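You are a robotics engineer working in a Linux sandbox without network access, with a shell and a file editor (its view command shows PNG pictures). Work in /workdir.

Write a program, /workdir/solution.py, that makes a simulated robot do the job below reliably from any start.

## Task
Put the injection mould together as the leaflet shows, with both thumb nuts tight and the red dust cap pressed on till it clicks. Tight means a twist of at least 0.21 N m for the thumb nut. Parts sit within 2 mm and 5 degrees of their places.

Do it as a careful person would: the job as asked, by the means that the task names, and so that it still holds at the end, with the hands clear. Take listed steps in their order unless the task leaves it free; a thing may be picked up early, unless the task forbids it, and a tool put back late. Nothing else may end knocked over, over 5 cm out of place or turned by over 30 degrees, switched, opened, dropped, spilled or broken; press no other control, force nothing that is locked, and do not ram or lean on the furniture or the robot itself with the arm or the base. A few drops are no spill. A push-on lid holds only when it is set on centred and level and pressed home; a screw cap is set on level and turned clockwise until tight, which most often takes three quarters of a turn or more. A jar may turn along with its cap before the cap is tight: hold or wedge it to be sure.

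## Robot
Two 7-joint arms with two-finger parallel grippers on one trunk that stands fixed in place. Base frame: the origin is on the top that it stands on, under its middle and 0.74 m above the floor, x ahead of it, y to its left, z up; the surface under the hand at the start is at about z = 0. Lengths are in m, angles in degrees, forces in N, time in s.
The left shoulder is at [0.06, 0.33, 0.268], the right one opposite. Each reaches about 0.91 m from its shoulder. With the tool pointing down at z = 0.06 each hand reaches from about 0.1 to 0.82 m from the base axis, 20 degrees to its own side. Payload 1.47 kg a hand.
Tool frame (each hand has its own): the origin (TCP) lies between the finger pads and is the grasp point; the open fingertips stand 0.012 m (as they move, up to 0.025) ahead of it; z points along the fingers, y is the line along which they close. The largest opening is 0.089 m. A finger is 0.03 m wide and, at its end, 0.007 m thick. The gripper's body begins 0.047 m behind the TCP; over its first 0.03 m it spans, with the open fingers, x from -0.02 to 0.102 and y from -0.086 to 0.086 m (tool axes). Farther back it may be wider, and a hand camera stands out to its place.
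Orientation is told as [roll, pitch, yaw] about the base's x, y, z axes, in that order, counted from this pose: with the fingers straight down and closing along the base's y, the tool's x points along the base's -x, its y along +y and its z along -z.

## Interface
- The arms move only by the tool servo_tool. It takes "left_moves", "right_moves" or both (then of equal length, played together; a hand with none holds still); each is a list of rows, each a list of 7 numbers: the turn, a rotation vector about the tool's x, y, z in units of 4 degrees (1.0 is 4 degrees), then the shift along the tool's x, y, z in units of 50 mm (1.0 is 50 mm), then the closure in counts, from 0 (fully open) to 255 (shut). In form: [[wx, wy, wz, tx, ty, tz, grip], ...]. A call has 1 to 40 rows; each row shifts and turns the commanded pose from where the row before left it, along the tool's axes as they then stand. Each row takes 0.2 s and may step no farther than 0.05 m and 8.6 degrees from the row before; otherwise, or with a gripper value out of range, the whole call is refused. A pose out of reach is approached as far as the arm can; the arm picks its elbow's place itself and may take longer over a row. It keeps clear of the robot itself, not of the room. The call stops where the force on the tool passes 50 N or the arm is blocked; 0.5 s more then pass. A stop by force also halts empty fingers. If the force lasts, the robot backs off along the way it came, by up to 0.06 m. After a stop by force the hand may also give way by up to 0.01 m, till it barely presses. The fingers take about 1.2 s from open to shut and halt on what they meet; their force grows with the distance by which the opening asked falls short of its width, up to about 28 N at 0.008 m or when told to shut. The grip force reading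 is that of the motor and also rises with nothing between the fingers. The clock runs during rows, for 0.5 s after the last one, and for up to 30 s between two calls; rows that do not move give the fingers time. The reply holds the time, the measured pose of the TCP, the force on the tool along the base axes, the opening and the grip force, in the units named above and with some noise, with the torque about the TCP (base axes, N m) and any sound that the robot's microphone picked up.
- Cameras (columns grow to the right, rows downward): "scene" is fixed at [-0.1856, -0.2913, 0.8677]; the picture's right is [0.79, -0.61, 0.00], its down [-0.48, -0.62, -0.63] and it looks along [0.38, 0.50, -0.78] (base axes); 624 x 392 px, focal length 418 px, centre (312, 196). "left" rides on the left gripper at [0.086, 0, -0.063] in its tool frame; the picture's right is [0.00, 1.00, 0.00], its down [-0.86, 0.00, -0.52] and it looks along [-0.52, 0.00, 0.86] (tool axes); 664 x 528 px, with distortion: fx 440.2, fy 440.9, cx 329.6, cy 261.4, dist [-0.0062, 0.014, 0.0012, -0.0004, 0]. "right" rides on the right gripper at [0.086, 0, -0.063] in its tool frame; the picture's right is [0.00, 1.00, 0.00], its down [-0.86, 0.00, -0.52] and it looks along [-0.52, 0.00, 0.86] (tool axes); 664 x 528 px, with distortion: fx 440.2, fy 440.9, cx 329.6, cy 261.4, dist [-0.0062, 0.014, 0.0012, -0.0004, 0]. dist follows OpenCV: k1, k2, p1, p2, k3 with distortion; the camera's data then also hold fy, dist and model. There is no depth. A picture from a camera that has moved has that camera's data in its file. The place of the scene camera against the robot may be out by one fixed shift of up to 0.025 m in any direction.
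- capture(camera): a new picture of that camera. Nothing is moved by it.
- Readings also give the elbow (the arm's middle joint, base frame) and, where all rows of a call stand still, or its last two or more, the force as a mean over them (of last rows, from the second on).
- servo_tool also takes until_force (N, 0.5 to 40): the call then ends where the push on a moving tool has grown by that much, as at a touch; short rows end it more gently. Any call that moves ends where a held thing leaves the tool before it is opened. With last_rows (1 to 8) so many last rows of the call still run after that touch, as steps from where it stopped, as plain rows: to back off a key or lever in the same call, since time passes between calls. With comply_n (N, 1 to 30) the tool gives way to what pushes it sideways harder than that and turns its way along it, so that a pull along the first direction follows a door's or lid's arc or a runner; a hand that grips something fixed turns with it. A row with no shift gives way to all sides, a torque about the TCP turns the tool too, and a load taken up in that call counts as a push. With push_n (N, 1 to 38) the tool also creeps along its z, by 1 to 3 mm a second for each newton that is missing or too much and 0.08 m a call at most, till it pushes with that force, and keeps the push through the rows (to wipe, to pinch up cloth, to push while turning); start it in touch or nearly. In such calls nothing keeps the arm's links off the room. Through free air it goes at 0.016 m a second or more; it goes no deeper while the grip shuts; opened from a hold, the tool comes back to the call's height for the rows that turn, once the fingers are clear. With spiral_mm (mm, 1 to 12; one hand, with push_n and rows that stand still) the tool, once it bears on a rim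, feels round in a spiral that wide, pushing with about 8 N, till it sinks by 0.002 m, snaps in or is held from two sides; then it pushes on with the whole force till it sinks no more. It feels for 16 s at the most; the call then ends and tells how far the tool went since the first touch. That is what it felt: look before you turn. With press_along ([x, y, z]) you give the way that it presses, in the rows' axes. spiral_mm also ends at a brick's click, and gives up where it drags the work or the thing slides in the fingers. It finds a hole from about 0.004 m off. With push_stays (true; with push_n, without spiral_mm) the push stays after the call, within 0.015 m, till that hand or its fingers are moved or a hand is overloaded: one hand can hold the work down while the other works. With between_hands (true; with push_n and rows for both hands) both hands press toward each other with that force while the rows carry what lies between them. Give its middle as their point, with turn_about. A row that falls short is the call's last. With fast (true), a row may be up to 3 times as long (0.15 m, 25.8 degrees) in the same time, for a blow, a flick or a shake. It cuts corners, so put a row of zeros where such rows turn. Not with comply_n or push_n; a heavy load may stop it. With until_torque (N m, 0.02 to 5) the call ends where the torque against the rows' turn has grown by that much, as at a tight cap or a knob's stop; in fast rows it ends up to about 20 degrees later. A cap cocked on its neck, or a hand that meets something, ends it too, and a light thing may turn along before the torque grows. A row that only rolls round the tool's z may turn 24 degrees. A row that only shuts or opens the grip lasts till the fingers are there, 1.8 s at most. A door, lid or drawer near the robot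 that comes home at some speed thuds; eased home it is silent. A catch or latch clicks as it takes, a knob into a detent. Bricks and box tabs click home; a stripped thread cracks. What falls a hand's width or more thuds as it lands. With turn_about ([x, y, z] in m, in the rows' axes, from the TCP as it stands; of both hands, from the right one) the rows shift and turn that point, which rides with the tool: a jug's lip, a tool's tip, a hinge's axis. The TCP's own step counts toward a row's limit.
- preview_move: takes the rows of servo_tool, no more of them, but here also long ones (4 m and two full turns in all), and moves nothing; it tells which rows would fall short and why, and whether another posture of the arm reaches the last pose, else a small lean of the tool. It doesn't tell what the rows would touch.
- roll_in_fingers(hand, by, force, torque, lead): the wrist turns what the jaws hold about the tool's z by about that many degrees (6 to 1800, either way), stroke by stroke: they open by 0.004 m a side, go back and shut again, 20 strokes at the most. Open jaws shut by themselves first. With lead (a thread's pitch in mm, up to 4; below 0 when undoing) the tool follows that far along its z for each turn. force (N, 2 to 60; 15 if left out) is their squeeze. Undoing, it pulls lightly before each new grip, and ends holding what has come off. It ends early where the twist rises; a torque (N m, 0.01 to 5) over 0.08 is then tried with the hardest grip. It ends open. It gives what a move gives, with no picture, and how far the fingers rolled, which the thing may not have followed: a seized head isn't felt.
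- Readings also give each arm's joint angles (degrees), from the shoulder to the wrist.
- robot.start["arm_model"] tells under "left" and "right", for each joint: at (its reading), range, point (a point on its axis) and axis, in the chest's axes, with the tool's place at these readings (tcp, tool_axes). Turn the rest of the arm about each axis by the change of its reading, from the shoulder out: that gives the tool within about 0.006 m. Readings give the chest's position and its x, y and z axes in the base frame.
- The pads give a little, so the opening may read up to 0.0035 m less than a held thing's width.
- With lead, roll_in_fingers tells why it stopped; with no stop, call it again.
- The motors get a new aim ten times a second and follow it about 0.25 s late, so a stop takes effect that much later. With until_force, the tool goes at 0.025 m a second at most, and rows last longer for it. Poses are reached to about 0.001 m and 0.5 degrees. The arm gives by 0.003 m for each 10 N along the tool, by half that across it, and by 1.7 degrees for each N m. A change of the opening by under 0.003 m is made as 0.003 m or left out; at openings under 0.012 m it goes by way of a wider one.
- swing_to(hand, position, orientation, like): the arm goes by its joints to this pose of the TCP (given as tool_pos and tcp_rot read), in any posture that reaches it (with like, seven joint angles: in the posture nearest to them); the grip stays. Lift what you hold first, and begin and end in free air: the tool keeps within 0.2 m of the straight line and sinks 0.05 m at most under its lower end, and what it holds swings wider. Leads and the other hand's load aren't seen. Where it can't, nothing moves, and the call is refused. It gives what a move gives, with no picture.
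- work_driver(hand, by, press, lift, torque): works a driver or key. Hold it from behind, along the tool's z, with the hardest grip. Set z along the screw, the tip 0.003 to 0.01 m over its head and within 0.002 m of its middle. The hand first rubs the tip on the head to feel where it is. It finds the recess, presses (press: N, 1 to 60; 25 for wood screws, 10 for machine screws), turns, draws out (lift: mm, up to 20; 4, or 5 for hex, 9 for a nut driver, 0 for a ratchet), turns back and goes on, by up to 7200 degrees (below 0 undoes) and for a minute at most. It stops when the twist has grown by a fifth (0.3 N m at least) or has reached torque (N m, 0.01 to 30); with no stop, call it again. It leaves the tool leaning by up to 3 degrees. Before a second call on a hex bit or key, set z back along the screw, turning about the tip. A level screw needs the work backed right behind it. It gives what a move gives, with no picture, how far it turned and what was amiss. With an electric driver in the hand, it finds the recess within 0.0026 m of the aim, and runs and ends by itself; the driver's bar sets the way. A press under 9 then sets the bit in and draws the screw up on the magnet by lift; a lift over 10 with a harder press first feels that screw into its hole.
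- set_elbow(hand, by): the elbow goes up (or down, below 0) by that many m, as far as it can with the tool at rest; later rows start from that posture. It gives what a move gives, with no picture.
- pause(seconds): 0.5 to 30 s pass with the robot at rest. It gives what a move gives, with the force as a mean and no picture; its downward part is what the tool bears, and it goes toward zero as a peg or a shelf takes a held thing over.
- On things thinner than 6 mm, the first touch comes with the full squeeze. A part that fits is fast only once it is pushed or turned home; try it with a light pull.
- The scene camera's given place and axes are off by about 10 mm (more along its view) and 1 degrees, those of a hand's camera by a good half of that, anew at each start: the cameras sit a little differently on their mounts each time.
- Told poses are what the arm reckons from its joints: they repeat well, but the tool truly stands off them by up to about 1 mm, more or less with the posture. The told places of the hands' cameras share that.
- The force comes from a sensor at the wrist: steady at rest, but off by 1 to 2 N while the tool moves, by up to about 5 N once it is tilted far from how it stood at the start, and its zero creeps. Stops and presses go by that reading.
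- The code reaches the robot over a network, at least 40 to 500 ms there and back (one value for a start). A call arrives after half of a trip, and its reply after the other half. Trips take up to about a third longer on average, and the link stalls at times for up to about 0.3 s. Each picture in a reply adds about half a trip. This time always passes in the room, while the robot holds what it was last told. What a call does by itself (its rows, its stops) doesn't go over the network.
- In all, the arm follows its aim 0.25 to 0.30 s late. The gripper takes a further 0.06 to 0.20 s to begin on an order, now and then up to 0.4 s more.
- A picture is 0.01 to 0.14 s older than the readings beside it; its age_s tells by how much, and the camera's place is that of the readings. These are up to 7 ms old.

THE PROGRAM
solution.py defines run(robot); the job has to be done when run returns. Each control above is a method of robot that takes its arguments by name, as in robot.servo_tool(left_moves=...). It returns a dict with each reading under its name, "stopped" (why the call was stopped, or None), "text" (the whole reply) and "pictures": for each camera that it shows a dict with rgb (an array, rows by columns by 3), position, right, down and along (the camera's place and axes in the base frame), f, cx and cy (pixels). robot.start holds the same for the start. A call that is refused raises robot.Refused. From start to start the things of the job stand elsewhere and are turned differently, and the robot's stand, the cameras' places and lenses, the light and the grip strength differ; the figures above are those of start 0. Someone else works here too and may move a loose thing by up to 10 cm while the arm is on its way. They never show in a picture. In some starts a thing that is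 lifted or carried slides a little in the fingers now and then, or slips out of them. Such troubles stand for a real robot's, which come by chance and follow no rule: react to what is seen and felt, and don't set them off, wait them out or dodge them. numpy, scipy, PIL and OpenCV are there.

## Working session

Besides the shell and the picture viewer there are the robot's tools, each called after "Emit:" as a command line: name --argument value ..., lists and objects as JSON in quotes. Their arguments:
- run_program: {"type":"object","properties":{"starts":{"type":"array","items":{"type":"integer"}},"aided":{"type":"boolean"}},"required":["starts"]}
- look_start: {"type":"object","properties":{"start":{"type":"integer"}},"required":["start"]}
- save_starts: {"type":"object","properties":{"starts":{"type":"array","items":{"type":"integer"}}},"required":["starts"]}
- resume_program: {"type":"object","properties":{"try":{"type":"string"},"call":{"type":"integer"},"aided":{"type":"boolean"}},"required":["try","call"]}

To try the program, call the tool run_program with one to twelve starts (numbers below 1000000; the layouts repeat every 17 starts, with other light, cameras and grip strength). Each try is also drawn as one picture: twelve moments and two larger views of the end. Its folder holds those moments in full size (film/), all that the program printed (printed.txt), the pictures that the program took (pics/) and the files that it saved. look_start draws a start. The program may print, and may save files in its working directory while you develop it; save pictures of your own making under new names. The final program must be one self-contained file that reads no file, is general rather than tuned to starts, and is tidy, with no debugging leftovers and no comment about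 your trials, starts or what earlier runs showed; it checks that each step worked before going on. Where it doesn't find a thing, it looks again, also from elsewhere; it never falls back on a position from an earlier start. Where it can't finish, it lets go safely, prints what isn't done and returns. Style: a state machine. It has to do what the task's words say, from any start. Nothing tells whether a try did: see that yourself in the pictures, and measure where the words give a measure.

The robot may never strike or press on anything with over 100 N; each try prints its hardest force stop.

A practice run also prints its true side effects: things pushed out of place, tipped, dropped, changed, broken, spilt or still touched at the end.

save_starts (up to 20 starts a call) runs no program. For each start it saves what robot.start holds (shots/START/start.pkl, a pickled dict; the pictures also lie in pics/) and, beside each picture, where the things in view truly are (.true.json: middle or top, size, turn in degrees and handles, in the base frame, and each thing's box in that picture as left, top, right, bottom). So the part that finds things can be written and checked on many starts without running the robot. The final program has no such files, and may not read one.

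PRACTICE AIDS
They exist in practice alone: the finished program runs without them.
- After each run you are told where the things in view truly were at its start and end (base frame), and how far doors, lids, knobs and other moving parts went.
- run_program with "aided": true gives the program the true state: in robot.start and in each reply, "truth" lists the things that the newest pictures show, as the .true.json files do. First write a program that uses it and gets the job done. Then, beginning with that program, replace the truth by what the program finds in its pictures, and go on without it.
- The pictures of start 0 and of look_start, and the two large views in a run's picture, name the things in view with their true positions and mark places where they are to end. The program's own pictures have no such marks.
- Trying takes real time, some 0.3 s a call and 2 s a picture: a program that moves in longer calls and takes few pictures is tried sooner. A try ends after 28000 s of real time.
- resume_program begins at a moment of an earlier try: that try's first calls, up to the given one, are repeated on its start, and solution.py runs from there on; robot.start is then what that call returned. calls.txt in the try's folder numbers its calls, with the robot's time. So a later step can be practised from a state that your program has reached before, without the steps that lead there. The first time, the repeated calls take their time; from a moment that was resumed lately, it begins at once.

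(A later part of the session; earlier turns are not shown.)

```bash
cd /workdir; ls; ls runs | tail -30; wc -l src/*.py; cat drop.py; cat mk.sh build.sh
```

```text
__pycache__
asm0.py
asm1.py
build.sh
collect.py
core.py
dev.py
drop.py
ds.py
e1.py
ed.py
exp.py
expA.py
gather.py
mk.sh
mkres.py
mont.py
old
pics
runs
shots
show.py
shp.py
solution.py
src
start0
t1.py
t10.py
t11.py
t12.py
t13.py
t14.py
t15.py
t16.py
t17.py
t18.py
t19.py
t2.py
t20.py
t21.py
t22.py
t23.py
t24.py
t25.py
t26.py
t27.py
t28.py
t3.py
t30.py
t31.py
t32.py
t33.py
t34.py
t35.py
t36.py
t37.py
t38.py
t38b.py
t39.py
t4.py
t40.py
t41.py
t5.py
t6.py
t7.py
t8.py
t9.py
tail.py
tmp
vd.py
vis0.py
010_start0
010_start1
010_start10
010_start11
010_start13
010_start14
010_start15
010_start16
010_start4
010_start7
010_start8
010_start9
011_start1
011_start12
011_start15
011_start2
011_start3
011_start5
011_start6
011_start9
012_start14
013_start14
014_start0
014_start12
014_start14
014_start15
014_start2
014_start3
014_start5
014_start6
   18 src/_head.py
  187 src/a_kin.py
  175 src/b_room.py
   86 src/c_arm.py
  113 src/d_view.py
  142 src/e_shape.py
  147 src/f_search.py
  160 src/g_bench.py
  194 src/h_plan.py
  436 src/i_job.py
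 1658 total

RNG = np.random.default_rng()
CHANCES = {INSERT: 0.35, PIN: 0.4, PILLAR: 0.2, NUT: 0.5, BUSH: 0.7, RING: 0.4, CAP: 0.7, PLATE: 0.0}
class DropJob(DevJob):
    tried = set()
    def carry(s):
        if s.seat not in s.tried:
            s.tried.add(s.seat)
            if RNG.random() < CHANCES[s.hold.kind]:
                arm = s.arm; s.rise(); s.check_hold()
                a = RNG.uniform(-3.1, 3.1); goal = arm.aim.shifted(0.015 * np.array([np.cos(a), np.sin(a), 0])) @ Pose(R=spin(0, RNG.uniform(-0.3, 0.3)) @ spin(1, RNG.uniform(-0.25, 0.25)))
                arm.move(goal.raised(0.01)); arm.counts = 255 * (1 - (s.hold.width + 0.012) / FULL_OPENING); arm.move(arm.aim.raised(0.01), step=0.003, rest=4)
                print('   DROP', s.hold.kind.name); s.check_hold()
        return Job.carry(s)
_run = run
def run(robot): _run(robot, DropJob)
cd /workdir; sh build.sh
if [ "$1" = final ]; then cp core.py solution.py; else cat core.py tail.py $2 > solution.py; fi
python3 -c "import solution"
cd /workdir; python3 - <<'P'
import glob
parts=[open('src/_head.py').read().strip('\n')]+[open(f).read().strip('\n') for f in sorted(glob.glob('src/[a-z]_*.py'))]
open('core.py','w').write('\n\n\n'.join(parts)+'\n')
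P
```

```bash
cd /workdir; cat src/_head.py src/a_kin.py src/b_room.py src/c_arm.py
```

```text
"""Assemble the injection mould with two arms and their hand cameras.

The program surveys the bench, calibrates both cameras on the mould's base, and then runs a
state machine for each part in the leaflet's order: find it, grasp it, carry it, insert it,
fasten it if need be, and check it in a picture.  A part that has been moved or dropped is
searched for again; one that has fallen over or is out of easy reach is first stood on a free spot.
"""
from collections import Counter
from dataclasses import dataclass
from enum import Enum, auto
from itertools import islice, product

import cv2
import numpy as np
from scipy import ndimage
from scipy.optimize import least_squares
from scipy.spatial.distance import cdist
from scipy.spatial.transform import Rotation
# --------------------------------------------------------------------------
# Geometry helpers
# --------------------------------------------------------------------------
MM = 1e-3
UP = np.array([0.0, 0.0, 1.0])
DOWNWARD = np.diag([-1.0, 1.0, -1.0])
HEADINGS = np.radians(range(0, 360, 15))


def spin(axis, angle):
    """Rotation matrices about axis 0, 1 or 2 for an array of angles."""
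    angle = np.asarray(angle, float)
    out = np.zeros(angle.shape + (3, 3))
    i, j = (axis + 1) % 3, (axis + 2) % 3
    out[..., axis, axis] = 1.0
    out[..., i, i] = out[..., j, j] = np.cos(angle)
    out[..., j, i] = np.sin(angle)
    out[..., i, j] = -out[..., j, i]
    return out


def unit(v):
    return v / np.maximum(np.linalg.norm(v, axis=-1, keepdims=True), 1e-12)


def wrap(angle, period=2 * np.pi):
    return (angle + period / 2) % period - period / 2


def lifted(xy, z):
    return np.array([xy[0], xy[1], z])


def square(reach, step):
    """Level shifts on a square grid."""
    line = np.arange(-round(reach / step), round(reach / step) + 1) * step
    return np.stack(np.meshgrid(line, line, [0.0], indexing="ij"), -1)[:, :, 0]


class Pose:
    """A rigid frame with origin p and axes in the columns of R."""

    def __init__(self, p=(0.0, 0.0, 0.0), R=np.eye(3)):
        self.p, self.R = np.array(p, float), np.array(R, float)

    def __matmul__(self, other):
        return Pose(self.p + self.R @ other.p, self.R @ other.R)

    def inverse(self):
        return Pose(-self.R.T @ self.p, self.R.T)

    def outward(self, points):
        return np.asarray(points) @ self.R.T + self.p

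    def inward(self, points):
        return (np.asarray(points) - self.p) @ self.R

    def shifted(self, shift):
        return Pose(self.p + shift, self.R)

    def raised(self, height):
        return self.shifted(UP * height)

    def nudged(self, six):
        """Shifted and turned by a six-vector given in the frame's own axes."""
        return self @ Pose(six[:3], Rotation.from_rotvec(six[3:6]).as_matrix())

    @property
    def heading(self):
        """The direction of the x axis, or of the z axis' lean for a frame that has been tipped about y."""
        return np.arctan2(-self.R[0, 1], self.R[1, 1])

    @property
    def tilt(self):
        return np.arccos(np.clip(self.R[2, 2], -1, 1))


def tool_axes(heading, lean=0.0):
    """Tool pointing down, its camera toward heading, its body leaning that way by lean."""
    return spin(2, heading) @ spin(1, lean) @ np.diag([1.0, -1.0, -1.0])


# --------------------------------------------------------------------------
# The arms: kinematics and a ball model of the robot
# --------------------------------------------------------------------------
SHOULDER = {"left": np.array([0.06, 0.33, 0.268]), "right": np.array([0.06, -0.33, 0.268])}
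JOINT_SIGN = {"left": np.array([-1, 1, -1, 1, -1, 1, -1]), "right": np.ones(7)}
JOINT_LOW = np.radians([-175, -116, -175, -3, -175, -95, -175])
JOINT_HIGH = np.radians([175, 118, 175, 181, 175, 178, 175])
JOINT_AXIS = (2, 1, 2, 1, 2, 1, 2)
UPPER_ARM = np.array([0.0525, 0.0, 0.293])
FOREARM = np.array([-0.0775, 0.0, 0.3425])
WRIST_TO_TCP = np.array([-0.076, 0.0, 0.247])
OTHER = {"left": "right", "right": "left"}

# Balls (x, y, z, radius) in the frame that follows each joint; the last frame is the tool's.
LINK_BALLS = [np.array(balls) * MM for balls in (
    [(0, 10, -50, 48), (0, 10, 0, 50), (0, 50, 0, 48)],
    [(0, 95, 0, 46), (0, 90, 50, 44), (0, 65, 100, 46), (0, 0, 110, 50), (0, 0, 160, 48)],
    [(10, 0, 215, 48), (52, 5, 285, 46), (52, -30, 293, 46)],
    [(0, -80, 0, 42), (-40, -70, 30, 40), (-77, -35, 55, 42), (-77, 0, 70, 42), (-77, 0, 120, 40),
     (-77, 0, 165, 40)],
    [(0, 0, -140, 40), (0, -45, -100, 30), (0, -72, -50, 26), (0, -65, 0, 38)],
    [(0, -10, 0, 40), (-38, 0, 0, 40), (-76, 0, -25, 42), (-76, 0, 10, 42), (-76, 0, 45, 42)],
    [(0, 0, -160, 42), (0, 16, -120, 40), (0, -16, -120, 40), (0, 22, -80, 36), (0, -22, -80, 36),
     (0, 35, -45, 26), (0, -35, -45, 26), (0, 15, -5, 22), (0, -15, -5, 22),
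     (94, 0, -78, 24), (60, 0, -105, 12), (-45, 0, -110, 14)],
)]
LINK_OF_BALL = np.concatenate([[i] * len(balls) for i, balls in enumerate(LINK_BALLS)])
BALL_RADIUS = np.concatenate(LINK_BALLS)[:, 3]
MAY_TOUCH = np.argwhere(LINK_OF_BALL[None] - LINK_OF_BALL[:, None] >= 3)
TRUNK_BALLS = np.array(
    [(60, side * 330, z, 48) for side in (-1, 1) for z in (25, 60, 95, 130, 165)]
    + [(0, 0, 25, 52), (25, 0, 85, 32), (-20, 0, 85, 32), (-65, 0, 85, 32)]
    + [(-0.2 * z, 0, 100 + z, 30) for z in range(0, 700, 50)]) * MM


def link_frames(hand, q):
    """Origins and axes of the frames after each joint, for postures q of shape (n, 7)."""
    p = np.tile(SHOULDER[hand], (len(q), 1))
    R = np.tile(np.eye(3), (len(q), 1, 1))
    frames = []
    for joint, step in enumerate((None, None, None, UPPER_ARM, FOREARM, None, WRIST_TO_TCP)):
        if step is not None:
            p = p + R @ step
        R = R @ spin(JOINT_AXIS[joint], q[:, joint] + (np.pi if joint == 6 else 0.0))
        frames.append((p, R))
    return frames


def arm_balls(hand, q):
    mirror = (1, JOINT_SIGN[hand][0], 1)
    return np.concatenate([p[:, None] + (balls[:, :3] * mirror) @ R.transpose(0, 2, 1)
                           for (p, R), balls in zip(link_frames(hand, q), LINK_BALLS)], axis=1)


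def postures(hand, pose, step=np.radians(4)):
    """All postures within the joint ranges that reach a pose, sampled along the last joint."""
    inward = pose.inward(SHOULDER[hand])
    q7 = wrap(np.arctan2(-inward[1], inward[0]) + np.pi + np.arange(0, 2 * np.pi, step))
    R6 = pose.R @ spin(2, -q7 - np.pi)
    reach = pose.p - R6 @ WRIST_TO_TCP - SHOULDER[hand]
    upper, fore = np.linalg.norm(UPPER_ARM), np.linalg.norm(FOREARM)
    bend = ((reach ** 2).sum(1) - upper ** 2 - fore ** 2) / (2 * upper * fore)
    q4 = (np.arccos(np.clip(bend, -1, 1)) + np.arcsin(UPPER_ARM[0] / upper)
          - np.arcsin(FOREARM[0] / fore))
    R34 = spin(1, q4)
    local, roll, line, pivot = unit(UPPER_ARM + R34 @ FOREARM), R34[..., 2], unit(reach), R6[..., 1]
    across = unit(np.cross(pivot, line))
    along = np.cross(across, pivot)
    share = (local * roll).sum(1) / np.maximum((along * line).sum(1), 1e-9)
    valid = (np.abs(bend) < 0.985) & (np.abs(share) < 1)

    def basis(first, second):
        third = unit(np.cross(first, second))
        return np.stack([first, np.cross(third, first), third], -1)

    found = []
    for side in (1, -1):
        axis = share[:, None] * along + side * np.sqrt(np.maximum(1 - share ** 2, 0))[:, None] * across
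        R3 = basis(line, axis) @ basis(local, roll).transpose(0, 2, 1)
        R56 = (R3 @ R34).transpose(0, 2, 1) @ R6
        q5, q6 = np.arctan2(-R56[:, 0, 1], R56[:, 1, 1]), np.arctan2(-R56[:, 2, 0], R56[:, 2, 2])
        for flip in (1, -1):
            q1 = np.arctan2(flip * R3[:, 1, 2], flip * R3[:, 0, 2])
            q2 = flip * np.arccos(np.clip(R3[:, 2, 2], -1, 1))
            q3 = np.arctan2(flip * R3[:, 2, 1], -flip * R3[:, 2, 0])
            found.append(np.stack([q1, q2, q3, q4, q5, q6, q7], 1)[valid])
    q = np.concatenate(found)
    return q[joint_room(q) > np.radians(3)]


def joint_room(q):
    return np.minimum(q - JOINT_LOW, JOINT_HIGH - q).min(-1)


def robot_clearance(hand, q, other_q):
    """Least gap between an arm in postures q and itself, the trunk and the other arm."""
    balls = arm_balls(hand, q)
    i, j = MAY_TOUCH.T
    own = np.linalg.norm(balls[:, i] - balls[:, j], axis=2) - BALL_RADIUS[i] - BALL_RADIUS[j]
    centres = np.concatenate([TRUNK_BALLS[:, :3], arm_balls(OTHER[hand], other_q[None])[0]])
    radii = np.concatenate([TRUNK_BALLS[:, 3], BALL_RADIUS])
    moving = LINK_OF_BALL >= 2
    gaps = cdist(balls[:, moving].reshape(-1, 3), centres) - radii
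    gaps = gaps.min(1).reshape(len(q), -1) - BALL_RADIUS[moving]
    return np.minimum(own.min(1), gaps.min(1))
# --------------------------------------------------------------------------
# The gripper's shape, obstacles, and paths between postures
# --------------------------------------------------------------------------
FULL_OPENING = 0.0887
PAD_HALF_WIDTH, PAD_LENGTH = 0.015, 0.037
CLUTTER_Z = 0.095
TRAVEL_Z = 0.105
CHANCE = np.random.default_rng(0)
BODY_BALLS = LINK_BALLS[-1][[0, 1, 2, 3, 4, -3, -2, -1]]


def tip_reach(opening):
    """How far the fingertips stand ahead of the TCP; the fingers swing on 55 mm links."""
    return 0.055 * np.sqrt(1 - ((opening / 2 - 0.0089) / 0.055) ** 2) - 0.030


def gripper_balls(opening):
    """Balls (x, y, z, radius) that outline the fingers, the body and the camera, in tool axes."""
    pad, tip = opening / 2 / MM, tip_reach(opening) / MM
    balls = [(x, side * (pad + out), tip - back, radius)
             for side in (-1, 1)
             for out, back, radius in ((3.5, 2.5, 3.5), (3.5, 8, 3.5), (3.5, 14, 3.5), (7, 24, 7),
                                       (7, 34, 7), (7, 44, 7), (16, 52, 12), (24, 66, 16))
             for x in np.linspace(radius - 15.5, 15.5 - radius, 5)]
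    return np.concatenate([np.array(balls) * MM, BODY_BALLS + (0, 0, 0, 8 * MM)])


class Solid:
    """An obstacle: a box with half sizes along its frame's axes, its outline grown by a radius."""

    def __init__(self, pose, half, radius=0.0):
        self.pose, self.half, self.radius = pose, np.array(half, float), radius

    def distance(self, points):
        d = np.abs(self.pose.inward(points)) - self.half
        side = (np.linalg.norm(np.maximum(d[..., :2], 0), axis=-1)
                + np.minimum(d[..., :2].max(-1), 0) - self.radius)
        return (np.hypot(np.maximum(side, 0), np.maximum(d[..., 2], 0))
                + np.minimum(np.maximum(side, d[..., 2]), 0))

    def hides(self, points, eye):
        """Whether the solid lies between each point and an eye."""
        start = self.pose.inward(points)
        way = self.pose.inward(eye) - start + 1e-12
        reach = self.half + (self.radius, self.radius, 0) - 0.1 * MM
        cuts = np.stack([(-reach - start) / way, (reach - start) / way])
        enter, leave = np.maximum(cuts.min(0).max(-1), 0), np.minimum(cuts.max(0).min(-1), 1)
        if not self.radius:
            return enter < leave
        nearest = np.clip(-(start * way)[..., :2].sum(-1) / (way[..., :2] ** 2).sum(-1), enter, leave)
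        return (enter < leave) & (np.linalg.norm((start + nearest[..., None] * way)[..., :2], axis=-1) < reach[0])


ROBOT_FEET = [Solid(Pose((x, y, height / 2)), (0, 0, height / 2), radius) for x, y, radius, height in (
    (0.06, 0.33, 0.064, 0.012), (0.06, 0.33, 0.047, 0.2), (0.06, -0.33, 0.064, 0.012),
    (0.06, -0.33, 0.047, 0.2), (0.0, 0.0, 0.053, 0.1))]


class Backdrop:
    """What stands at the back of the bench: leaflets that lean away from their foot, and a wall."""

    def __init__(self, ys, foot, wall):
        self.ys, self.foot, self.wall = ys, foot, wall

    def distance(self, points):
        x, y, z = np.moveaxis(points, -1, 0)[..., None]
        ahead = np.minimum((self.foot - x) * np.cos(np.pi / 6) + np.minimum(z, 0.3) / 2, self.wall - x)
        return np.sqrt((np.maximum(ahead, 0) ** 2 + (y - self.ys) ** 2).min(-1))


def gap_to(solids, centres, radii):
    """Least gap between balls (on the last axis but one) and some solids."""
    gap = np.full(centres.shape[:-2], np.inf)
    for solid in solids:
        gap = np.minimum(gap, (solid.distance(centres) - radii).min(-1))
    return gap


def at_travel_height(tool, balls):
    """A tool pose raised, if need be, till all that it carries passes over the things on the bench."""
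    return tool.raised(max(TRAVEL_Z - (tool.outward(balls[:, :3])[:, 2] - balls[:, 3]).min(), 0))


def arm_clearance(hand, q, other_q, backdrop):
    """Least gap, for postures q, to the robot and, but for the gripper, to the backdrop and the parts."""
    links = (LINK_OF_BALL >= 2) & (LINK_OF_BALL < 6)
    balls, radii = arm_balls(hand, q)[:, links], BALL_RADIUS[links]
    return np.minimum.reduce([robot_clearance(hand, q, other_q), gap_to([backdrop], balls, radii),
                              (balls[..., 2] - radii).min(1) - 0.05])


def posture_cost(q, clearance):
    """Low for a plain elbow-up posture that is well clear of the robot and of the joints' ends."""
    return (0.25 * np.abs(q[:, 2]) + 0.5 * np.abs(q[:, 4]) + 0.5 * np.maximum(np.abs(q[:, 0]) - 2, 0)
            + 8 * np.maximum(0.2 - joint_room(q), 0) + 60 * np.maximum(0.05 - clearance, 0))


def best_posture(hand, poses, other_q, backdrop):
    """The first of the cheapest run of like postures through poses that follow each other, and the cost."""
    runs, cost = None, None
    for pose in poses:
        q = postures(hand, pose)
        q = q[(np.abs(q[:, [2, 4]]).max(1) < 1.4) & (q[:, 5] > 0.2)]
        clearance = arm_clearance(hand, q, other_q, backdrop) if len(q) else np.zeros(0)
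        q, clearance = q[clearance > 0.02], clearance[clearance > 0.02]
        if not len(q):
            return None, np.inf
        if runs is None:
            runs, cost = q[:, None], posture_cost(q, clearance)
            continue
        change = cdist(runs[:, -1], q)
        nearest = change.argmin(1)
        step = change.min(1)
        cost = np.maximum(cost, posture_cost(q, clearance)[nearest]) + 0.2 * step
        cost[step > 1.2] = np.inf
        runs = np.concatenate([runs, q[nearest, None]], axis=1)
    return runs[cost.argmin(), 0], cost.min()


def plan_swing(hand, start, goal, other_q, backdrop, load):
    """Postures to swing through from start to goal, keeping the hand and its load high and clear."""
    carried = np.concatenate([LINK_BALLS[-1], gripper_balls(FULL_OPENING)[2::5], load])

    def margins(q):
        p, R = link_frames(hand, q)[-1]
        balls = p[:, None] + carried[:, :3] @ R.transpose(0, 2, 1)
        return np.stack([arm_clearance(hand, q, other_q, backdrop) - 0.045,
                         gap_to([backdrop], balls, carried[:, 3]) - 0.03,
                         gap_to(ROBOT_FEET, balls, carried[:, 3]) - 0.015,
                         (balls[..., 2] - carried[:, 3]).min(1) - CLUTTER_Z,
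                         0.1 * (-R[:, 2, 2] - 0.7)], 1)

    ends = np.array([start, goal])
    lacking = np.minimum(margins(ends), 0) - 0.003

    def line(a, b):
        return np.linspace(a, b, int(np.abs(b - a).max() / 0.08) + 3)

    def is_clear(a, b):
        q = line(a, b)
        nearness = np.clip(2 - cdist(q, ends, "chebyshev") / 0.5, 0, 1)
        return (margins(q) >= (nearness[..., None] * lacking).min(1)).all()

    def legs(a, b):
        p = link_frames(hand, line(a, b))[-1][0]
        straight = np.linspace(p[0], p[-1], len(p))
        if np.linalg.norm(p - straight, axis=1).max() < 0.1 and p[:, 2].min() > p[[0, -1], 2].min() - 0.02:
            return [b]
        return legs(a, (a + b) / 2) + legs((a + b) / 2, b)

    trees = [[(start, None)], [(goal, None)]]
    path = [start, goal] if is_clear(start, goal) else None
    for attempt in range(600):
        if path:
            return [q for a, b in zip(path, path[1:]) for q in legs(a, b)]
        mix, spread = CHANCE.uniform(0, 1), 0.15 + min(attempt / 200, 0.6)
        q = start + mix * (goal - start) + spread * CHANCE.normal(size=7)
        q[[2, 4, 5]] = 0.3 * q[2], 0.3 * q[4], np.pi - q[1] - q[3]
        if joint_room(q) < 0.05 or margins(q[None]).min() < 0:
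            continue
        joined = []
        for tree in trees:
            near = sorted(tree, key=lambda node: np.linalg.norm(node[0] - q))[:3]
            parent = next((node for node in near if is_clear(node[0], q)), None)
            if parent is not None:
                tree.append((q, parent))
                joined.append(tree[-1])
        if len(joined) == 2:
            halves = [[], []]
            for half, node in zip(halves, joined):
                while node is not None:
                    half.append(node[0])
                    node = node[1]
            path = halves[0][::-1] + halves[1][1:]
    return None
# --------------------------------------------------------------------------
# One arm: readings, moves and its camera
# --------------------------------------------------------------------------
CAMERA_MOUNT = Pose([0.0861, 0.0, -0.063], spin(2, np.pi / 2) @ spin(0, np.radians(-31.15)))
PARKED = {"left": np.radians([135, 15, 0, 80, 0, 85, 0]), "right": np.radians([-135, 15, 0, 80, 0, 85, 0])}


class Setback(Exception):
    """A step did not work out; the state machine decides what to try next."""


class Arm:
    def __init__(self, robot, hand):
        self.robot, self.hand = robot, hand
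        self.mount = CAMERA_MOUNT
        self.bench_tone = None
        self.base = None
        self.counts = 0.0
        self.sounds = ""
        self.note(robot.start)
        self.aim = self.pose

    def note(self, reply):
        """Take the arm's state from a reply."""
        def read(name):
            return np.array(reply[f"{self.hand}_{name}"], float)

        turn = Rotation.from_euler("xyz", read("tcp_rot"), degrees=True).as_matrix()
        self.pose = Pose(read("tool_pos"), turn @ DOWNWARD)
        self.q = np.radians(read("joint angles")) * JOINT_SIGN[self.hand]
        self.opening = float(read("opening"))
        self.stopped, self.text = reply["stopped"], reply["text"]
        self.sounds += str(reply.get("heard") or "")

    def rows(self, goals, step):
        """Servo rows that lead along straight lines from the commanded pose through the goals."""
        rows, at = [], self.aim
        for goal in goals:
            turn = Rotation.from_matrix(at.R.T @ goal.R).as_rotvec()
            count = int(max(np.linalg.norm(goal.p - at.p) / step, np.linalg.norm(turn) / 0.1)) + 1
            for k in range(count):
                axes = at.R @ Rotation.from_rotvec(turn * k / count).as_matrix()
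                shift = axes.T @ (goal.p - at.p) / count
                rows.append([*np.degrees(turn / count) / 4, *shift / 0.05, self.counts])
            at = goal
        return [[float(value) for value in row] for row in rows]

    def can_follow(self, *goals):
        reply = self.robot.preview_move(**{f"{self.hand}_moves": self.rows(goals, 0.03)})
        return "fall short" not in reply["text"]

    def move(self, *goals, step=0.025, rest=0, **options):
        """Move straight through the goals; True if nothing stopped the move."""
        rows = self.rows(goals, step) + [[0.0] * 6 + [self.counts]] * rest
        self.note(self.robot.servo_tool(**{f"{self.hand}_moves": rows}, **options))
        self.aim = self.pose if self.stopped or "push_n" in options else goals[-1]
        return not self.stopped

    def grip(self, opening):
        self.counts = float(np.clip(255 * (1 - opening / FULL_OPENING), 0, 255))
        self.move(self.aim)

    def swing(self, q):
        p, R = (part[0] for part in link_frames(self.hand, q[None])[-1])
        self.note(self.robot.swing_to(
            hand=self.hand, position=p.tolist(),
            orientation=Rotation.from_matrix(R @ DOWNWARD).as_euler("xyz", degrees=True).tolist(),
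            like=np.degrees(q * JOINT_SIGN[self.hand]).tolist()))
        self.aim = self.pose if self.stopped else Pose(p, R)
        return not self.stopped

    def roll(self, **options):
        """Turn what lies between the jaws, stroke by stroke; the jaws end open."""
        self.note(self.robot.roll_in_fingers(hand=self.hand, **options))
        self.aim = self.pose
        self.counts = 255 * (1 - self.opening / FULL_OPENING)

    def wait(self):
        self.note(self.robot.pause(seconds=0.5))

    def look(self):
        """A picture with the arm at rest."""
        self.wait()
        reply = self.robot.capture(camera=self.hand)
        self.sounds += str(reply.get("heard") or "")
        return View(self, reply["pictures"][self.hand])
```

```bash
cd /workdir; cat src/d_view.py src/e_shape.py src/f_search.py
```

```text
# --------------------------------------------------------------------------
# Pictures: projection, edges and colours
# --------------------------------------------------------------------------
TONE_MIX = np.array([[1 / 3, 1 / 3, 1 / 3], [1, 0, -1], [-0.5, 1, -0.5]], np.float32)
EDGE_WEIGHT = np.array([1.0, 2.0, 2.0], np.float32)
EDGE_FLOOR = 0.02

# Ranges of lightness, warmth and greenness against the bench top's.
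COLOURS = {
    "bench": [(-1.0, 0.5), (-0.08, 0.1), (-0.05, 0.05)],
    "steel": [(-0.8, 1.2), (-0.5, -0.14), (-0.15, 0.05)],
    "white": [(-0.1, 0.8), (-0.19, -0.07), (-0.06, 0.03)],
    "black": [(-2.5, -0.15), (-0.6, -0.15), (-0.15, 0.05)],
    "copper": [(-2.0, 1.0), (0.15, 0.85), (-0.17, 0.06)],
    "brass": [(-2.0, 1.0), (0.25, 1.4), (0.08, 0.5)],
    "red": [(-2.0, 1.0), (0.2, 1.4), (-0.9, -0.2)],
}


def tone_of(rgb):
    """Lightness, warmth and greenness on a log scale, so that shade and colour cast only shift them."""
    return cv2.transform(cv2.log(rgb.astype(np.float32) + 15), TONE_MIX)


def edge_field(tone):
    """Edge directions as doubled angles in complex numbers, of size near 1 on a clear edge."""
    tone = cv2.GaussianBlur(tone, (0, 0), 1.0) * EDGE_WEIGHT
    slope = (cv2.Sobel(tone, -1, 1, 0) + 1j * cv2.Sobel(tone, -1, 0, 1)) / 8
    return ((slope ** 2).sum(2) / ((np.abs(slope) ** 2).sum(2) + EDGE_FLOOR ** 2)).astype(np.complex64)


class View:
    """A picture of a hand's camera, rid of distortion, with the pose of the tool that carries it."""

    def __init__(self, arm, picture):
        self.arm, self.tool, self.opening = arm, arm.pose, arm.opening
        self.focal = np.array([picture["f"], picture.get("fy", picture["f"])])
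        self.centre = np.array([picture["cx"], picture["cy"]])
        self.size = np.array(picture["rgb"].shape[1::-1])
        lens = np.array([[self.focal[0], 0, self.centre[0]], [0, self.focal[1], self.centre[1]], [0, 0, 1]])
        maps = cv2.initUndistortRectifyMap(lens, np.array(picture.get("dist", np.zeros(5)), float), None,
                                           lens, self.size.tolist(), cv2.CV_32FC1)
        self.rgb = cv2.remap(np.ascontiguousarray(picture["rgb"]), *maps, cv2.INTER_CUBIC,
                             borderMode=cv2.BORDER_REPLICATE)
        self.field = edge_field(tone_of(self.rgb))
        self.mount_camera()

    def mount_camera(self):
        """Place the camera by its arm's mount; mark the pixels of the fingers with 1, the border with 2."""
        self.camera = self.tool @ self.arm.mount
        self.cover = np.zeros(self.size[::-1], np.uint8)
        pad, tip = self.opening / 2, tip_reach(self.opening)
        for side in (-1, 1):
            corners = [(x, side * (pad + out * MM), tip - back * MM) for x in (-0.017, 0.017)
                       for out, back in ((-1, -1), (9, -1), (20, 18), (42, 50), (-4, 50))]
            pixels = self.project(self.tool.outward(corners)).astype(np.int32)
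            cv2.fillConvexPoly(self.cover, cv2.convexHull(pixels), 1)
        cv2.rectangle(self.cover, (0, 0), (self.size - 1).tolist(), 2, 5)

    def project(self, points, camera=None):
        local = (camera or self.camera).inward(points)
        return local[..., :2] / np.maximum(local[..., 2:], 1e-3) * self.focal + self.centre

    def at(self, image, pixels):
        column, row = np.moveaxis(np.clip(np.rint(pixels), 0, self.size - 1).astype(int), -1, 0)
        return image[row, column]

    def sees(self, points, pixels):
        """Whether points lie in the picture and not behind a finger."""
        cover = self.at(self.cover, pixels)
        between = np.abs((points - self.tool.p) @ self.tool.R[:, 1]) < self.opening / 2 - 0.5 * MM
        return (cover == 0) | ((cover == 1) & between)

    def usual_tone(self):
        return np.median(tone_of(self.rgb)[self.cover == 0], axis=0)

    def shows(self, colour):
        """The pixels that have a colour."""
        low, high = (np.array(COLOURS[colour]).T + self.arm.bench_tone).astype(np.float32)
        return cv2.inRange(tone_of(cv2.blur(self.rgb, (3, 3))), low, high) > 0

    def normals(self, points, tangents):
        """The pixels of points on a curve, and the curve's normals there."""
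        pixels = self.project(points)
        along = unit(self.project(points + 0.1 * MM * tangents) - pixels)
        return pixels, along[..., ::-1] * (1, -1)

    def edges_near(self, pixels, normals, reach):
        """The clearest edge across each normal within some pixels, and how clear it is."""
        offsets = np.arange(-reach - 3, reach + 3.01, 0.5)
        places = pixels[:, None] + offsets[:, None] * normals[:, None]
        aside = normals[:, None, ::-1] * (1, -1)
        profile = tone_of(np.mean([cv2.remap(self.rgb, (places + k * aside).astype(np.float32), None,
                                             cv2.INTER_LINEAR, borderMode=cv2.BORDER_REPLICATE)
                                   for k in (-1, 0, 1)], axis=0))
        slope = 2 * ndimage.gaussian_filter1d(profile * EDGE_WEIGHT, 1.6, axis=1, order=1)
        slope, offsets = np.linalg.norm(slope, axis=2)[:, 5:-5], offsets[6:-6]
        before, here, after = slope[:, :-2], slope[:, 1:-1], slope[:, 2:]
        clearness = here / (here + 2 * EDGE_FLOOR) * (here >= before) * (here >= after)
        best = np.arange(len(pixels)), (clearness * (1 - 0.5 * (offsets / reach) ** 2)).argmax(1)
        between = 0.25 * (before - after) / np.minimum(before - 2 * here + after, -1e-9)
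        return pixels + (offsets[best[1]] + np.clip(between[best], -0.5, 0.5))[:, None] * normals, clearness[best]


def colour_votes(views, colour, points):
    """How many views show a colour at each of some points, and how many see the point."""
    shown, seen = np.zeros((2, *points.shape[:-1]), np.float32)
    for view in views:
        pixels = view.project(points)
        sees = view.sees(points, pixels) & (np.linalg.norm(points - view.camera.p, axis=-1) < 0.6)
        shown += sees & view.at(view.shows(colour), pixels)
        seen += sees
    return shown, seen
# --------------------------------------------------------------------------
# The things of the job
# --------------------------------------------------------------------------
class Kind:
    """A kind of thing, in mm over its foot: round tiers (radius, low, high) or a slab (x, y, z sizes),
    further rims (x, y, z, radius) that show as edges, the tilts in degrees at which it can rest, and
    a tilt from which it safely drops back upright."""

    def __init__(self, name, colour, count, tiers=(), slab=None, rims=(), tilts=(0,), sway=0, spacing=1.5):
        self.name, self.colour, self.count, self.spacing = name, colour, count, spacing * MM
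        self.tiers, self.tilts, self.sway = np.array(tiers).reshape(-1, 3) * MM, np.radians(tilts), np.radians(sway)
        self.is_round = slab is None
        self.blocks = [((low + high) / 2, (0, 0, (high - low) / 2), radius) for radius, low, high in self.tiers]
        self.grips = [(2 * radius, low, high) for radius, low, high in self.tiers]
        circles = [*np.array(rims).reshape(-1, 4) * MM]
        circles += [(0, 0, z, radius) for radius, *ends in self.tiers for z in ends]
        curves = []
        for x, y, z, radius in circles:
            turns = spin(2, np.linspace(0, 2 * np.pi, int(2 * np.pi * radius / self.spacing), endpoint=False))
            curves.append(((x, y, z) + radius * turns[..., 0], turns[..., 1]))
        if slab:
            half = np.array(slab) / 2 * MM
            self.blocks, self.grips = [(half[2], half, 0.0)], [(2 * half[0], 0.0, 2 * half[2])]
            corners = half * [(1, 1, 2), (-1, 1, 2), (-1, -1, 2), (1, -1, 2)]
            curves += [self.line(a, b) for a, b in zip(corners, np.roll(corners, 1, 0))]
        self.points, self.tangents = map(np.concatenate, zip(*curves))
        self.hull = np.concatenate([self.points, self.points * (1, 1, 0)] if slab else [self.points])
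        self.height = self.points[:, 2].max()
        self.middle = UP * self.height / 2

    def line(self, a, b):
        points = np.linspace(a, b, int(np.linalg.norm(b - a) / self.spacing) + 3)[1:-1]
        return points, np.tile(unit(b - a), (len(points), 1))

    def solids(self, pose):
        return [Solid(pose @ Pose(UP * middle), half, radius) for middle, half, radius in self.blocks]

    def lowest(self, pose):
        return pose.outward(self.hull)[:, 2].min()

    def end_for_end(self, pose):
        return pose @ Pose(2 * self.middle, spin(0, np.pi))

    def resting(self, axes, spot):
        """The pose with given axes that has its middle over a spot and rests at the spot's height."""
        return Pose(lifted(spot - axes @ self.middle, spot[2] - self.lowest(Pose(R=axes))), axes)

    def outline(self, pose, eye, others=()):
        """Points and tangents, in the thing's frame, of the edges that an eye can see."""
        x, y, _ = pose.inward(eye)
        curves = [(self.points, self.tangents)]
        for radius, low, high in self.tiers:
            for side in (-1, 1):
                grazing = np.arctan2(y, x) + side * np.arccos(radius / max(np.hypot(x, y), radius))
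                foot = radius * spin(2, grazing)[:, 0]
                curves.append(self.line(lifted(foot, low), lifted(foot, high)))
        points, tangents = map(np.concatenate, zip(*curves))
        for solid in [*(self.solids(pose) if self.is_round else ()), *others]:
            shown = ~solid.hides(pose.outward(points), eye)
            points, tangents = points[shown], tangents[shown]
        return points, tangents


def mirrored(x, y):
    return sorted({(a * x, b * y) for a in (1, -1) for b in (1, -1)}, reverse=True)


def holes(z, *patterns):
    """Both rims of chamfered holes (x, y, radius, chamfer), mirrored about both axes."""
    return [(*place, z - cut, radius - cut) for x, y, radius, chamfer in patterns
            for place in mirrored(x, y) for cut in sorted({0, chamfer})]


def bores(*circles):
    return [(0, 0, z, radius) for z, radius in circles]


BASE = Kind("mould base", "steel", 1, slab=(72, 200, 30), spacing=3,
            rims=holes(30, (0, 27, 18.2, 1), (16, 56, 7.2, 1)))
PLATE = Kind("cavity plate", "steel", 1, slab=(58, 200, 20), spacing=2,
             rims=holes(20, (0, 0, 7, 0.8), (0, 27, 4.8, 0.6), (16, 56, 7, 0.8), (0, 83, 5.2, 0.8)))
PILLAR_BLOCK = Kind("pillar block", "white", 1, slab=(44, 179, 16), spacing=2,
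                    rims=holes(16, (0, 22.5, 6.8, 0), (0, 67.5, 6.8, 0)))
PIN_BLOCK = Kind("pin block", "white", 1, slab=(44, 140, 16), spacing=2)
INSERT = Kind("core insert", "copper", 2, [(17, 0.8, 18), (12.4, 18, 31)], tilts=(0, 90, 114, 180), sway=25,
              rims=bores((32, 11.4), (32, 5.1), (0, 4.2)))
PIN = Kind("core pin", "black", 2, [(4, 1, 43)], rims=bores((44, 2.9), (0, 2.9)), tilts=(0, 90), spacing=1)
PILLAR = Kind("guide pillar", "steel", 4, [(6, 1.8, 40.2)], rims=bores((42, 4.2), (0, 4.2)), tilts=(0, 90),
              spacing=1)
NUT = Kind("thumb nut", "brass", 2, [(8, 0, 7), (14, 7.5, 17.3)], tilts=(0, 52, 90, 180), sway=8,
           rims=bores((18, 13.6), (18, 4.2), (0, 4.2)))
BUSH = Kind("sprue bush", "brass", 1, [(5.9, 1.5, 19.5), (10.9, 19.6, 39)], tilts=(0, 90, 180),
            rims=bores((40, 9.9), (0, 4.5)))
RING = Kind("locating ring", "black", 1, [(18.9, 0, 10)], rims=bores((10, 12), (0, 12)), tilts=(0, 90), sway=32)
CAP = Kind("dust cap", "red", 1, [(13.9, 0, 11.5)], rims=bores((12.5, 13), (0, 11.3)), tilts=(0, 90), sway=32)
SLABS = (PLATE, PILLAR_BLOCK, PIN_BLOCK)
ROUND_PARTS = (CAP, INSERT, BUSH, NUT, RING, PIN, PILLAR)
EITHER_END_UP = (PIN, PILLAR, RING)
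PIN_SUNK = 11 * MM


@dataclass(eq=False)
class Thing:
    kind: Kind
    pose: Pose

    @property
    def middle(self):
        return self.pose.outward(self.kind.middle)

    @property
    def solids(self):
        return self.kind.solids(self.pose)

    def is_like(self, other):
        return (self.kind is other.kind and np.linalg.norm(self.middle - other.middle) < 0.01
                and abs(self.pose.tilt - other.pose.tilt) < 0.2)


@dataclass(eq=False)
class Seat:
    """A part's place in the mould's frame, with the heights of its foot where it enters, where it
    comes to rest and where it is home, and the least height of the fingertips over its foot."""
    kind: Kind
    x: float
    y: float
    entry: float
    rest: float
    home: float
    tip: float

    def pose(self, base, z):
        return base @ Pose((self.x, self.y, z))


def leaflet_order():
    steps = [(INSERT, (0, 27), 30, 12, 12, 20), (PIN, (0, 27), 44, 12, 12, 34),
             (PILLAR, (16, 56), 30, 12, 12, 27), (PLATE, (0, 0), 66, 30, 30, 3),
             (NUT, (0, 83), 66, 58, 50, 5), (BUSH, (0, 0), 50, 30.5, 30.5, 23),
             (RING, (0, 0), 71, 50, 50, 2), (CAP, (0, 0), 71, 62, 60.5, 2)]
    return [Seat(kind, *np.array([*place, *heights]) * MM)
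            for kind, pattern, *heights in steps for place in mirrored(*pattern)]
# --------------------------------------------------------------------------
# Finding and measuring things in pictures
# --------------------------------------------------------------------------
CELL = 2.5 * MM
GROUND = square(0.85, CELL)[300:640] + (0.0, 0.05, 0.0)
NO_SHIFT = np.zeros((1, 3))
LEVEL, HEIGHT, FLAT, FREE = (0, 1), (2,), (0, 1, 5), (0, 1, 2, 3, 4, 5)


def support(kind, pose, view, others=(), shifts=NO_SHIFT):
    """For each shift of a pose: how well a picture bears its outline out, and the share of it in sight."""
    points, tangents = kind.outline(pose, view.camera.p, others)
    if not len(points):
        return np.zeros((2, len(shifts)))
    unhidden = len(points) / len(kind.outline(pose, view.camera.p)[0]) if others else 1.0
    points, tangents = pose.outward(points), tangents @ pose.R.T
    normals = view.normals(points, tangents)[1]
    weights = 1 - (tangents * unit(points - view.camera.p)).sum(1) ** 2
    points = points + shifts[:, None]
    pixels = view.project(points)
    seen = view.sees(points, pixels)
    agreement = (view.at(view.field, pixels) * (normals @ (1, -1j)) ** 2).real
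    return np.array([(agreement * seen) @ weights / np.maximum(seen @ weights, 1), seen.mean(1) * unhidden])


def evidence(kind, pose, views, others=()):
    """How well some views together bear a pose out: near 0 for chance, near 1 for a perfect match."""
    agreement, seen = np.array([support(kind, pose, view, others)[:, 0] for view in views]).reshape(-1, 2).T
    return (agreement * seen).sum() / (seen.sum() + 0.05)


def fit(kind, pose, views, freedoms, others=(), reaches=(4, 2)):
    """Shift and turn a pose along some of the base's six freedoms till its outline lies on the edges."""
    def match(view, reach):
        points, tangents = kind.outline(pose, view.camera.p, others)
        pixels, normals = view.normals(pose.outward(points), tangents @ pose.R.T)
        seen = view.sees(pose.outward(points), pixels)
        if not seen.any():
            return []
        return [(view, points[seen], normals[seen], *view.edges_near(pixels[seen], normals[seen], reach))]

    def moved(x):
        six = np.zeros(6)
        six[list(freedoms)] = x
        axes = Rotation.from_rotvec(six[3:] * 0.01).as_matrix() @ pose.R
        return Pose(pose.p + six[:3] * MM + (pose.R - axes) @ kind.middle, axes)

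    def misses(x):
        placed = moved(x)
        return np.concatenate([0.1 * x] + [
            clearness * ((view.project(placed.outward(points)) - edges) * normals).sum(1)
            for view, points, normals, edges, clearness in matches])

    for reach in reaches:
        matches = [found for view in views for found in match(view, reach)]
        pose = moved(least_squares(misses, np.zeros(len(freedoms)), loss="cauchy", f_scale=reach / 6, ftol=1e-4).x)
    return pose


def best_shift(kind, pose, views, shifts, others=()):
    shifts = shifts.reshape(-1, 3)
    total = sum(support(kind, pose, view, others, shifts).prod(0) for view in views)
    return pose.shifted(shifts[np.argmax(total)])


def clear_views(kind, pose, views, others, share):
    """The four nearest views that have a given share of a thing in sight."""
    views = sorted(views, key=lambda view: np.linalg.norm(view.camera.p - pose.p))
    return [view for view in views if support(kind, pose, view, others)[1, 0] > share][:4]


def settle(kind, pose, views, others=(), reach=6 * MM):
    """The best fitting pose at the same height near a guess, and the evidence for it."""
    views = clear_views(kind, pose, views, others, 0.25)
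    if not views:
        return pose, 0.0
    pose = best_shift(kind, pose, views, square(reach, max(0.7 * MM, reach / 16)), others)
    if kind.is_round and abs(pose.R[2, 2]) > 0.9:
        pose = fit(kind, pose, views, LEVEL, others, (3, 2))
    else:
        pose = fit(kind, pose, views, FLAT, others, (8, 6, 4, 2))
    return pose, evidence(kind, pose, views, others)


def gauge_height(kind, pose, views, others, below, above):
    """The best fitting pose straight below or above a guess, and the evidence for it."""
    pose = best_shift(kind, pose, views, np.arange(-below, above, 0.25 * MM)[:, None] * UP, others)
    if kind.is_round:
        pose = fit(kind, fit(kind, pose, views, HEIGHT, others), views, LEVEL, others)
    else:
        pose = fit(kind, pose, views, FLAT + HEIGHT, others, (10, 8, 6, 4, 2))
    return pose, evidence(kind, pose, views, others)


def is_hollow_up(pose, views, others):
    """Whether the cap lies on its back: its outline is the same, but it is darker within its rim."""
    top, ring = pose.outward(CAP.middle) + CAP.middle, spin(2, HEADINGS)[..., 0]
    shades = [np.subtract(*(view.at(tone_of(view.rgb)[..., 0], view.project(top + radius * ring))
                            for radius in (12.4 * MM, 9.5 * MM)))
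              for view in clear_views(CAP, pose, views, others, 0.25)]
    return bool(shades) and np.median(shades) > 0.18


def likely_poses(kind, tilt, views, ground):
    """Poses, best first, at which a thing resting at some tilt would cover a patch of its colour."""
    is_lying = abs(np.cos(tilt)) < 0.9
    rest = kind.resting(spin(1, tilt), np.zeros(3))
    level = rest.outward(kind.middle)[2] if is_lying else kind.height
    shown, seen = colour_votes(views, kind.colour, ground + UP * level)
    headings = np.radians(range(0, 360, 12) if is_lying else [0] if kind.is_round else range(0, 180, 4))
    stencil = square(np.linalg.norm(kind.points, axis=1).max() + 0.012, CELL) + UP * (level - 2 * MM)
    scores = []
    for heading in headings:
        gap = gap_to(kind.solids(Pose(R=spin(2, heading)) @ rest), stencil[..., None, :], 0.0)
        inside, around = gap <= 0, (gap > 2 * MM) & (gap < 10 * MM)
        scores.append(cv2.filter2D(shown / (seen + 0.3), -1, inside / inside.sum() - 0.6 * around / around.sum()))
    score, turn = np.max(scores, 0), np.argmax(scores, 0)
    peaks = np.argwhere((score == ndimage.maximum_filter(score, 9)) & (score > 0.15))
    return [Pose(ground[i, j], spin(2, headings[turn[i, j]])) @ rest
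            for i, j in sorted(peaks, key=lambda peak: -score[tuple(peak)])]


def sight_base(guess, view):
    """The base as one picture of an uncalibrated camera shows it, and the evidence for it."""
    found = [best_shift(BASE, guess.raised(height), [view], square(0.036, 2 * MM)) for height in (-0.01, 0, 0.01)]
    found = [fit(BASE, pose, [view], FREE, reaches=(10, 8, 4, 2, 2)) for pose in found]
    return max(((pose, support(BASE, pose, view).prod()) for pose in found), key=lambda pair: pair[1])


def find_mount(views, found):
    """The camera mount and the pose of the base that explain where each view alone shows the base,
    and the mean miss in pixels."""
    spots = BASE.points[::8]
    shown = [view.project(pose.outward(spots)) for view, pose in zip(views, found)]
    seen = [view.sees(pose.outward(spots), pixels) for view, pose, pixels in zip(views, found, shown)]

    def unpack(x):
        return (CAMERA_MOUNT.nudged(x[:6] * np.repeat([0.006, 0.008], 3)),
                Pose(lifted(found[0].p[:2] + 0.05 * x[6:8], 0), spin(2, found[0].heading + 0.1 * x[8])))

    def misses(x):
        mount, pose = unpack(x)
        return np.concatenate([x] + [0.3 * (view.project(pose.outward(spots), view.tool @ mount) - pixels)[ok].ravel()
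                                     for view, pixels, ok in zip(views, shown, seen)])

    solution = least_squares(misses, np.zeros(9), loss="soft_l1")
    return *unpack(solution.x), np.abs(solution.fun[9:]).mean() / 0.3
```

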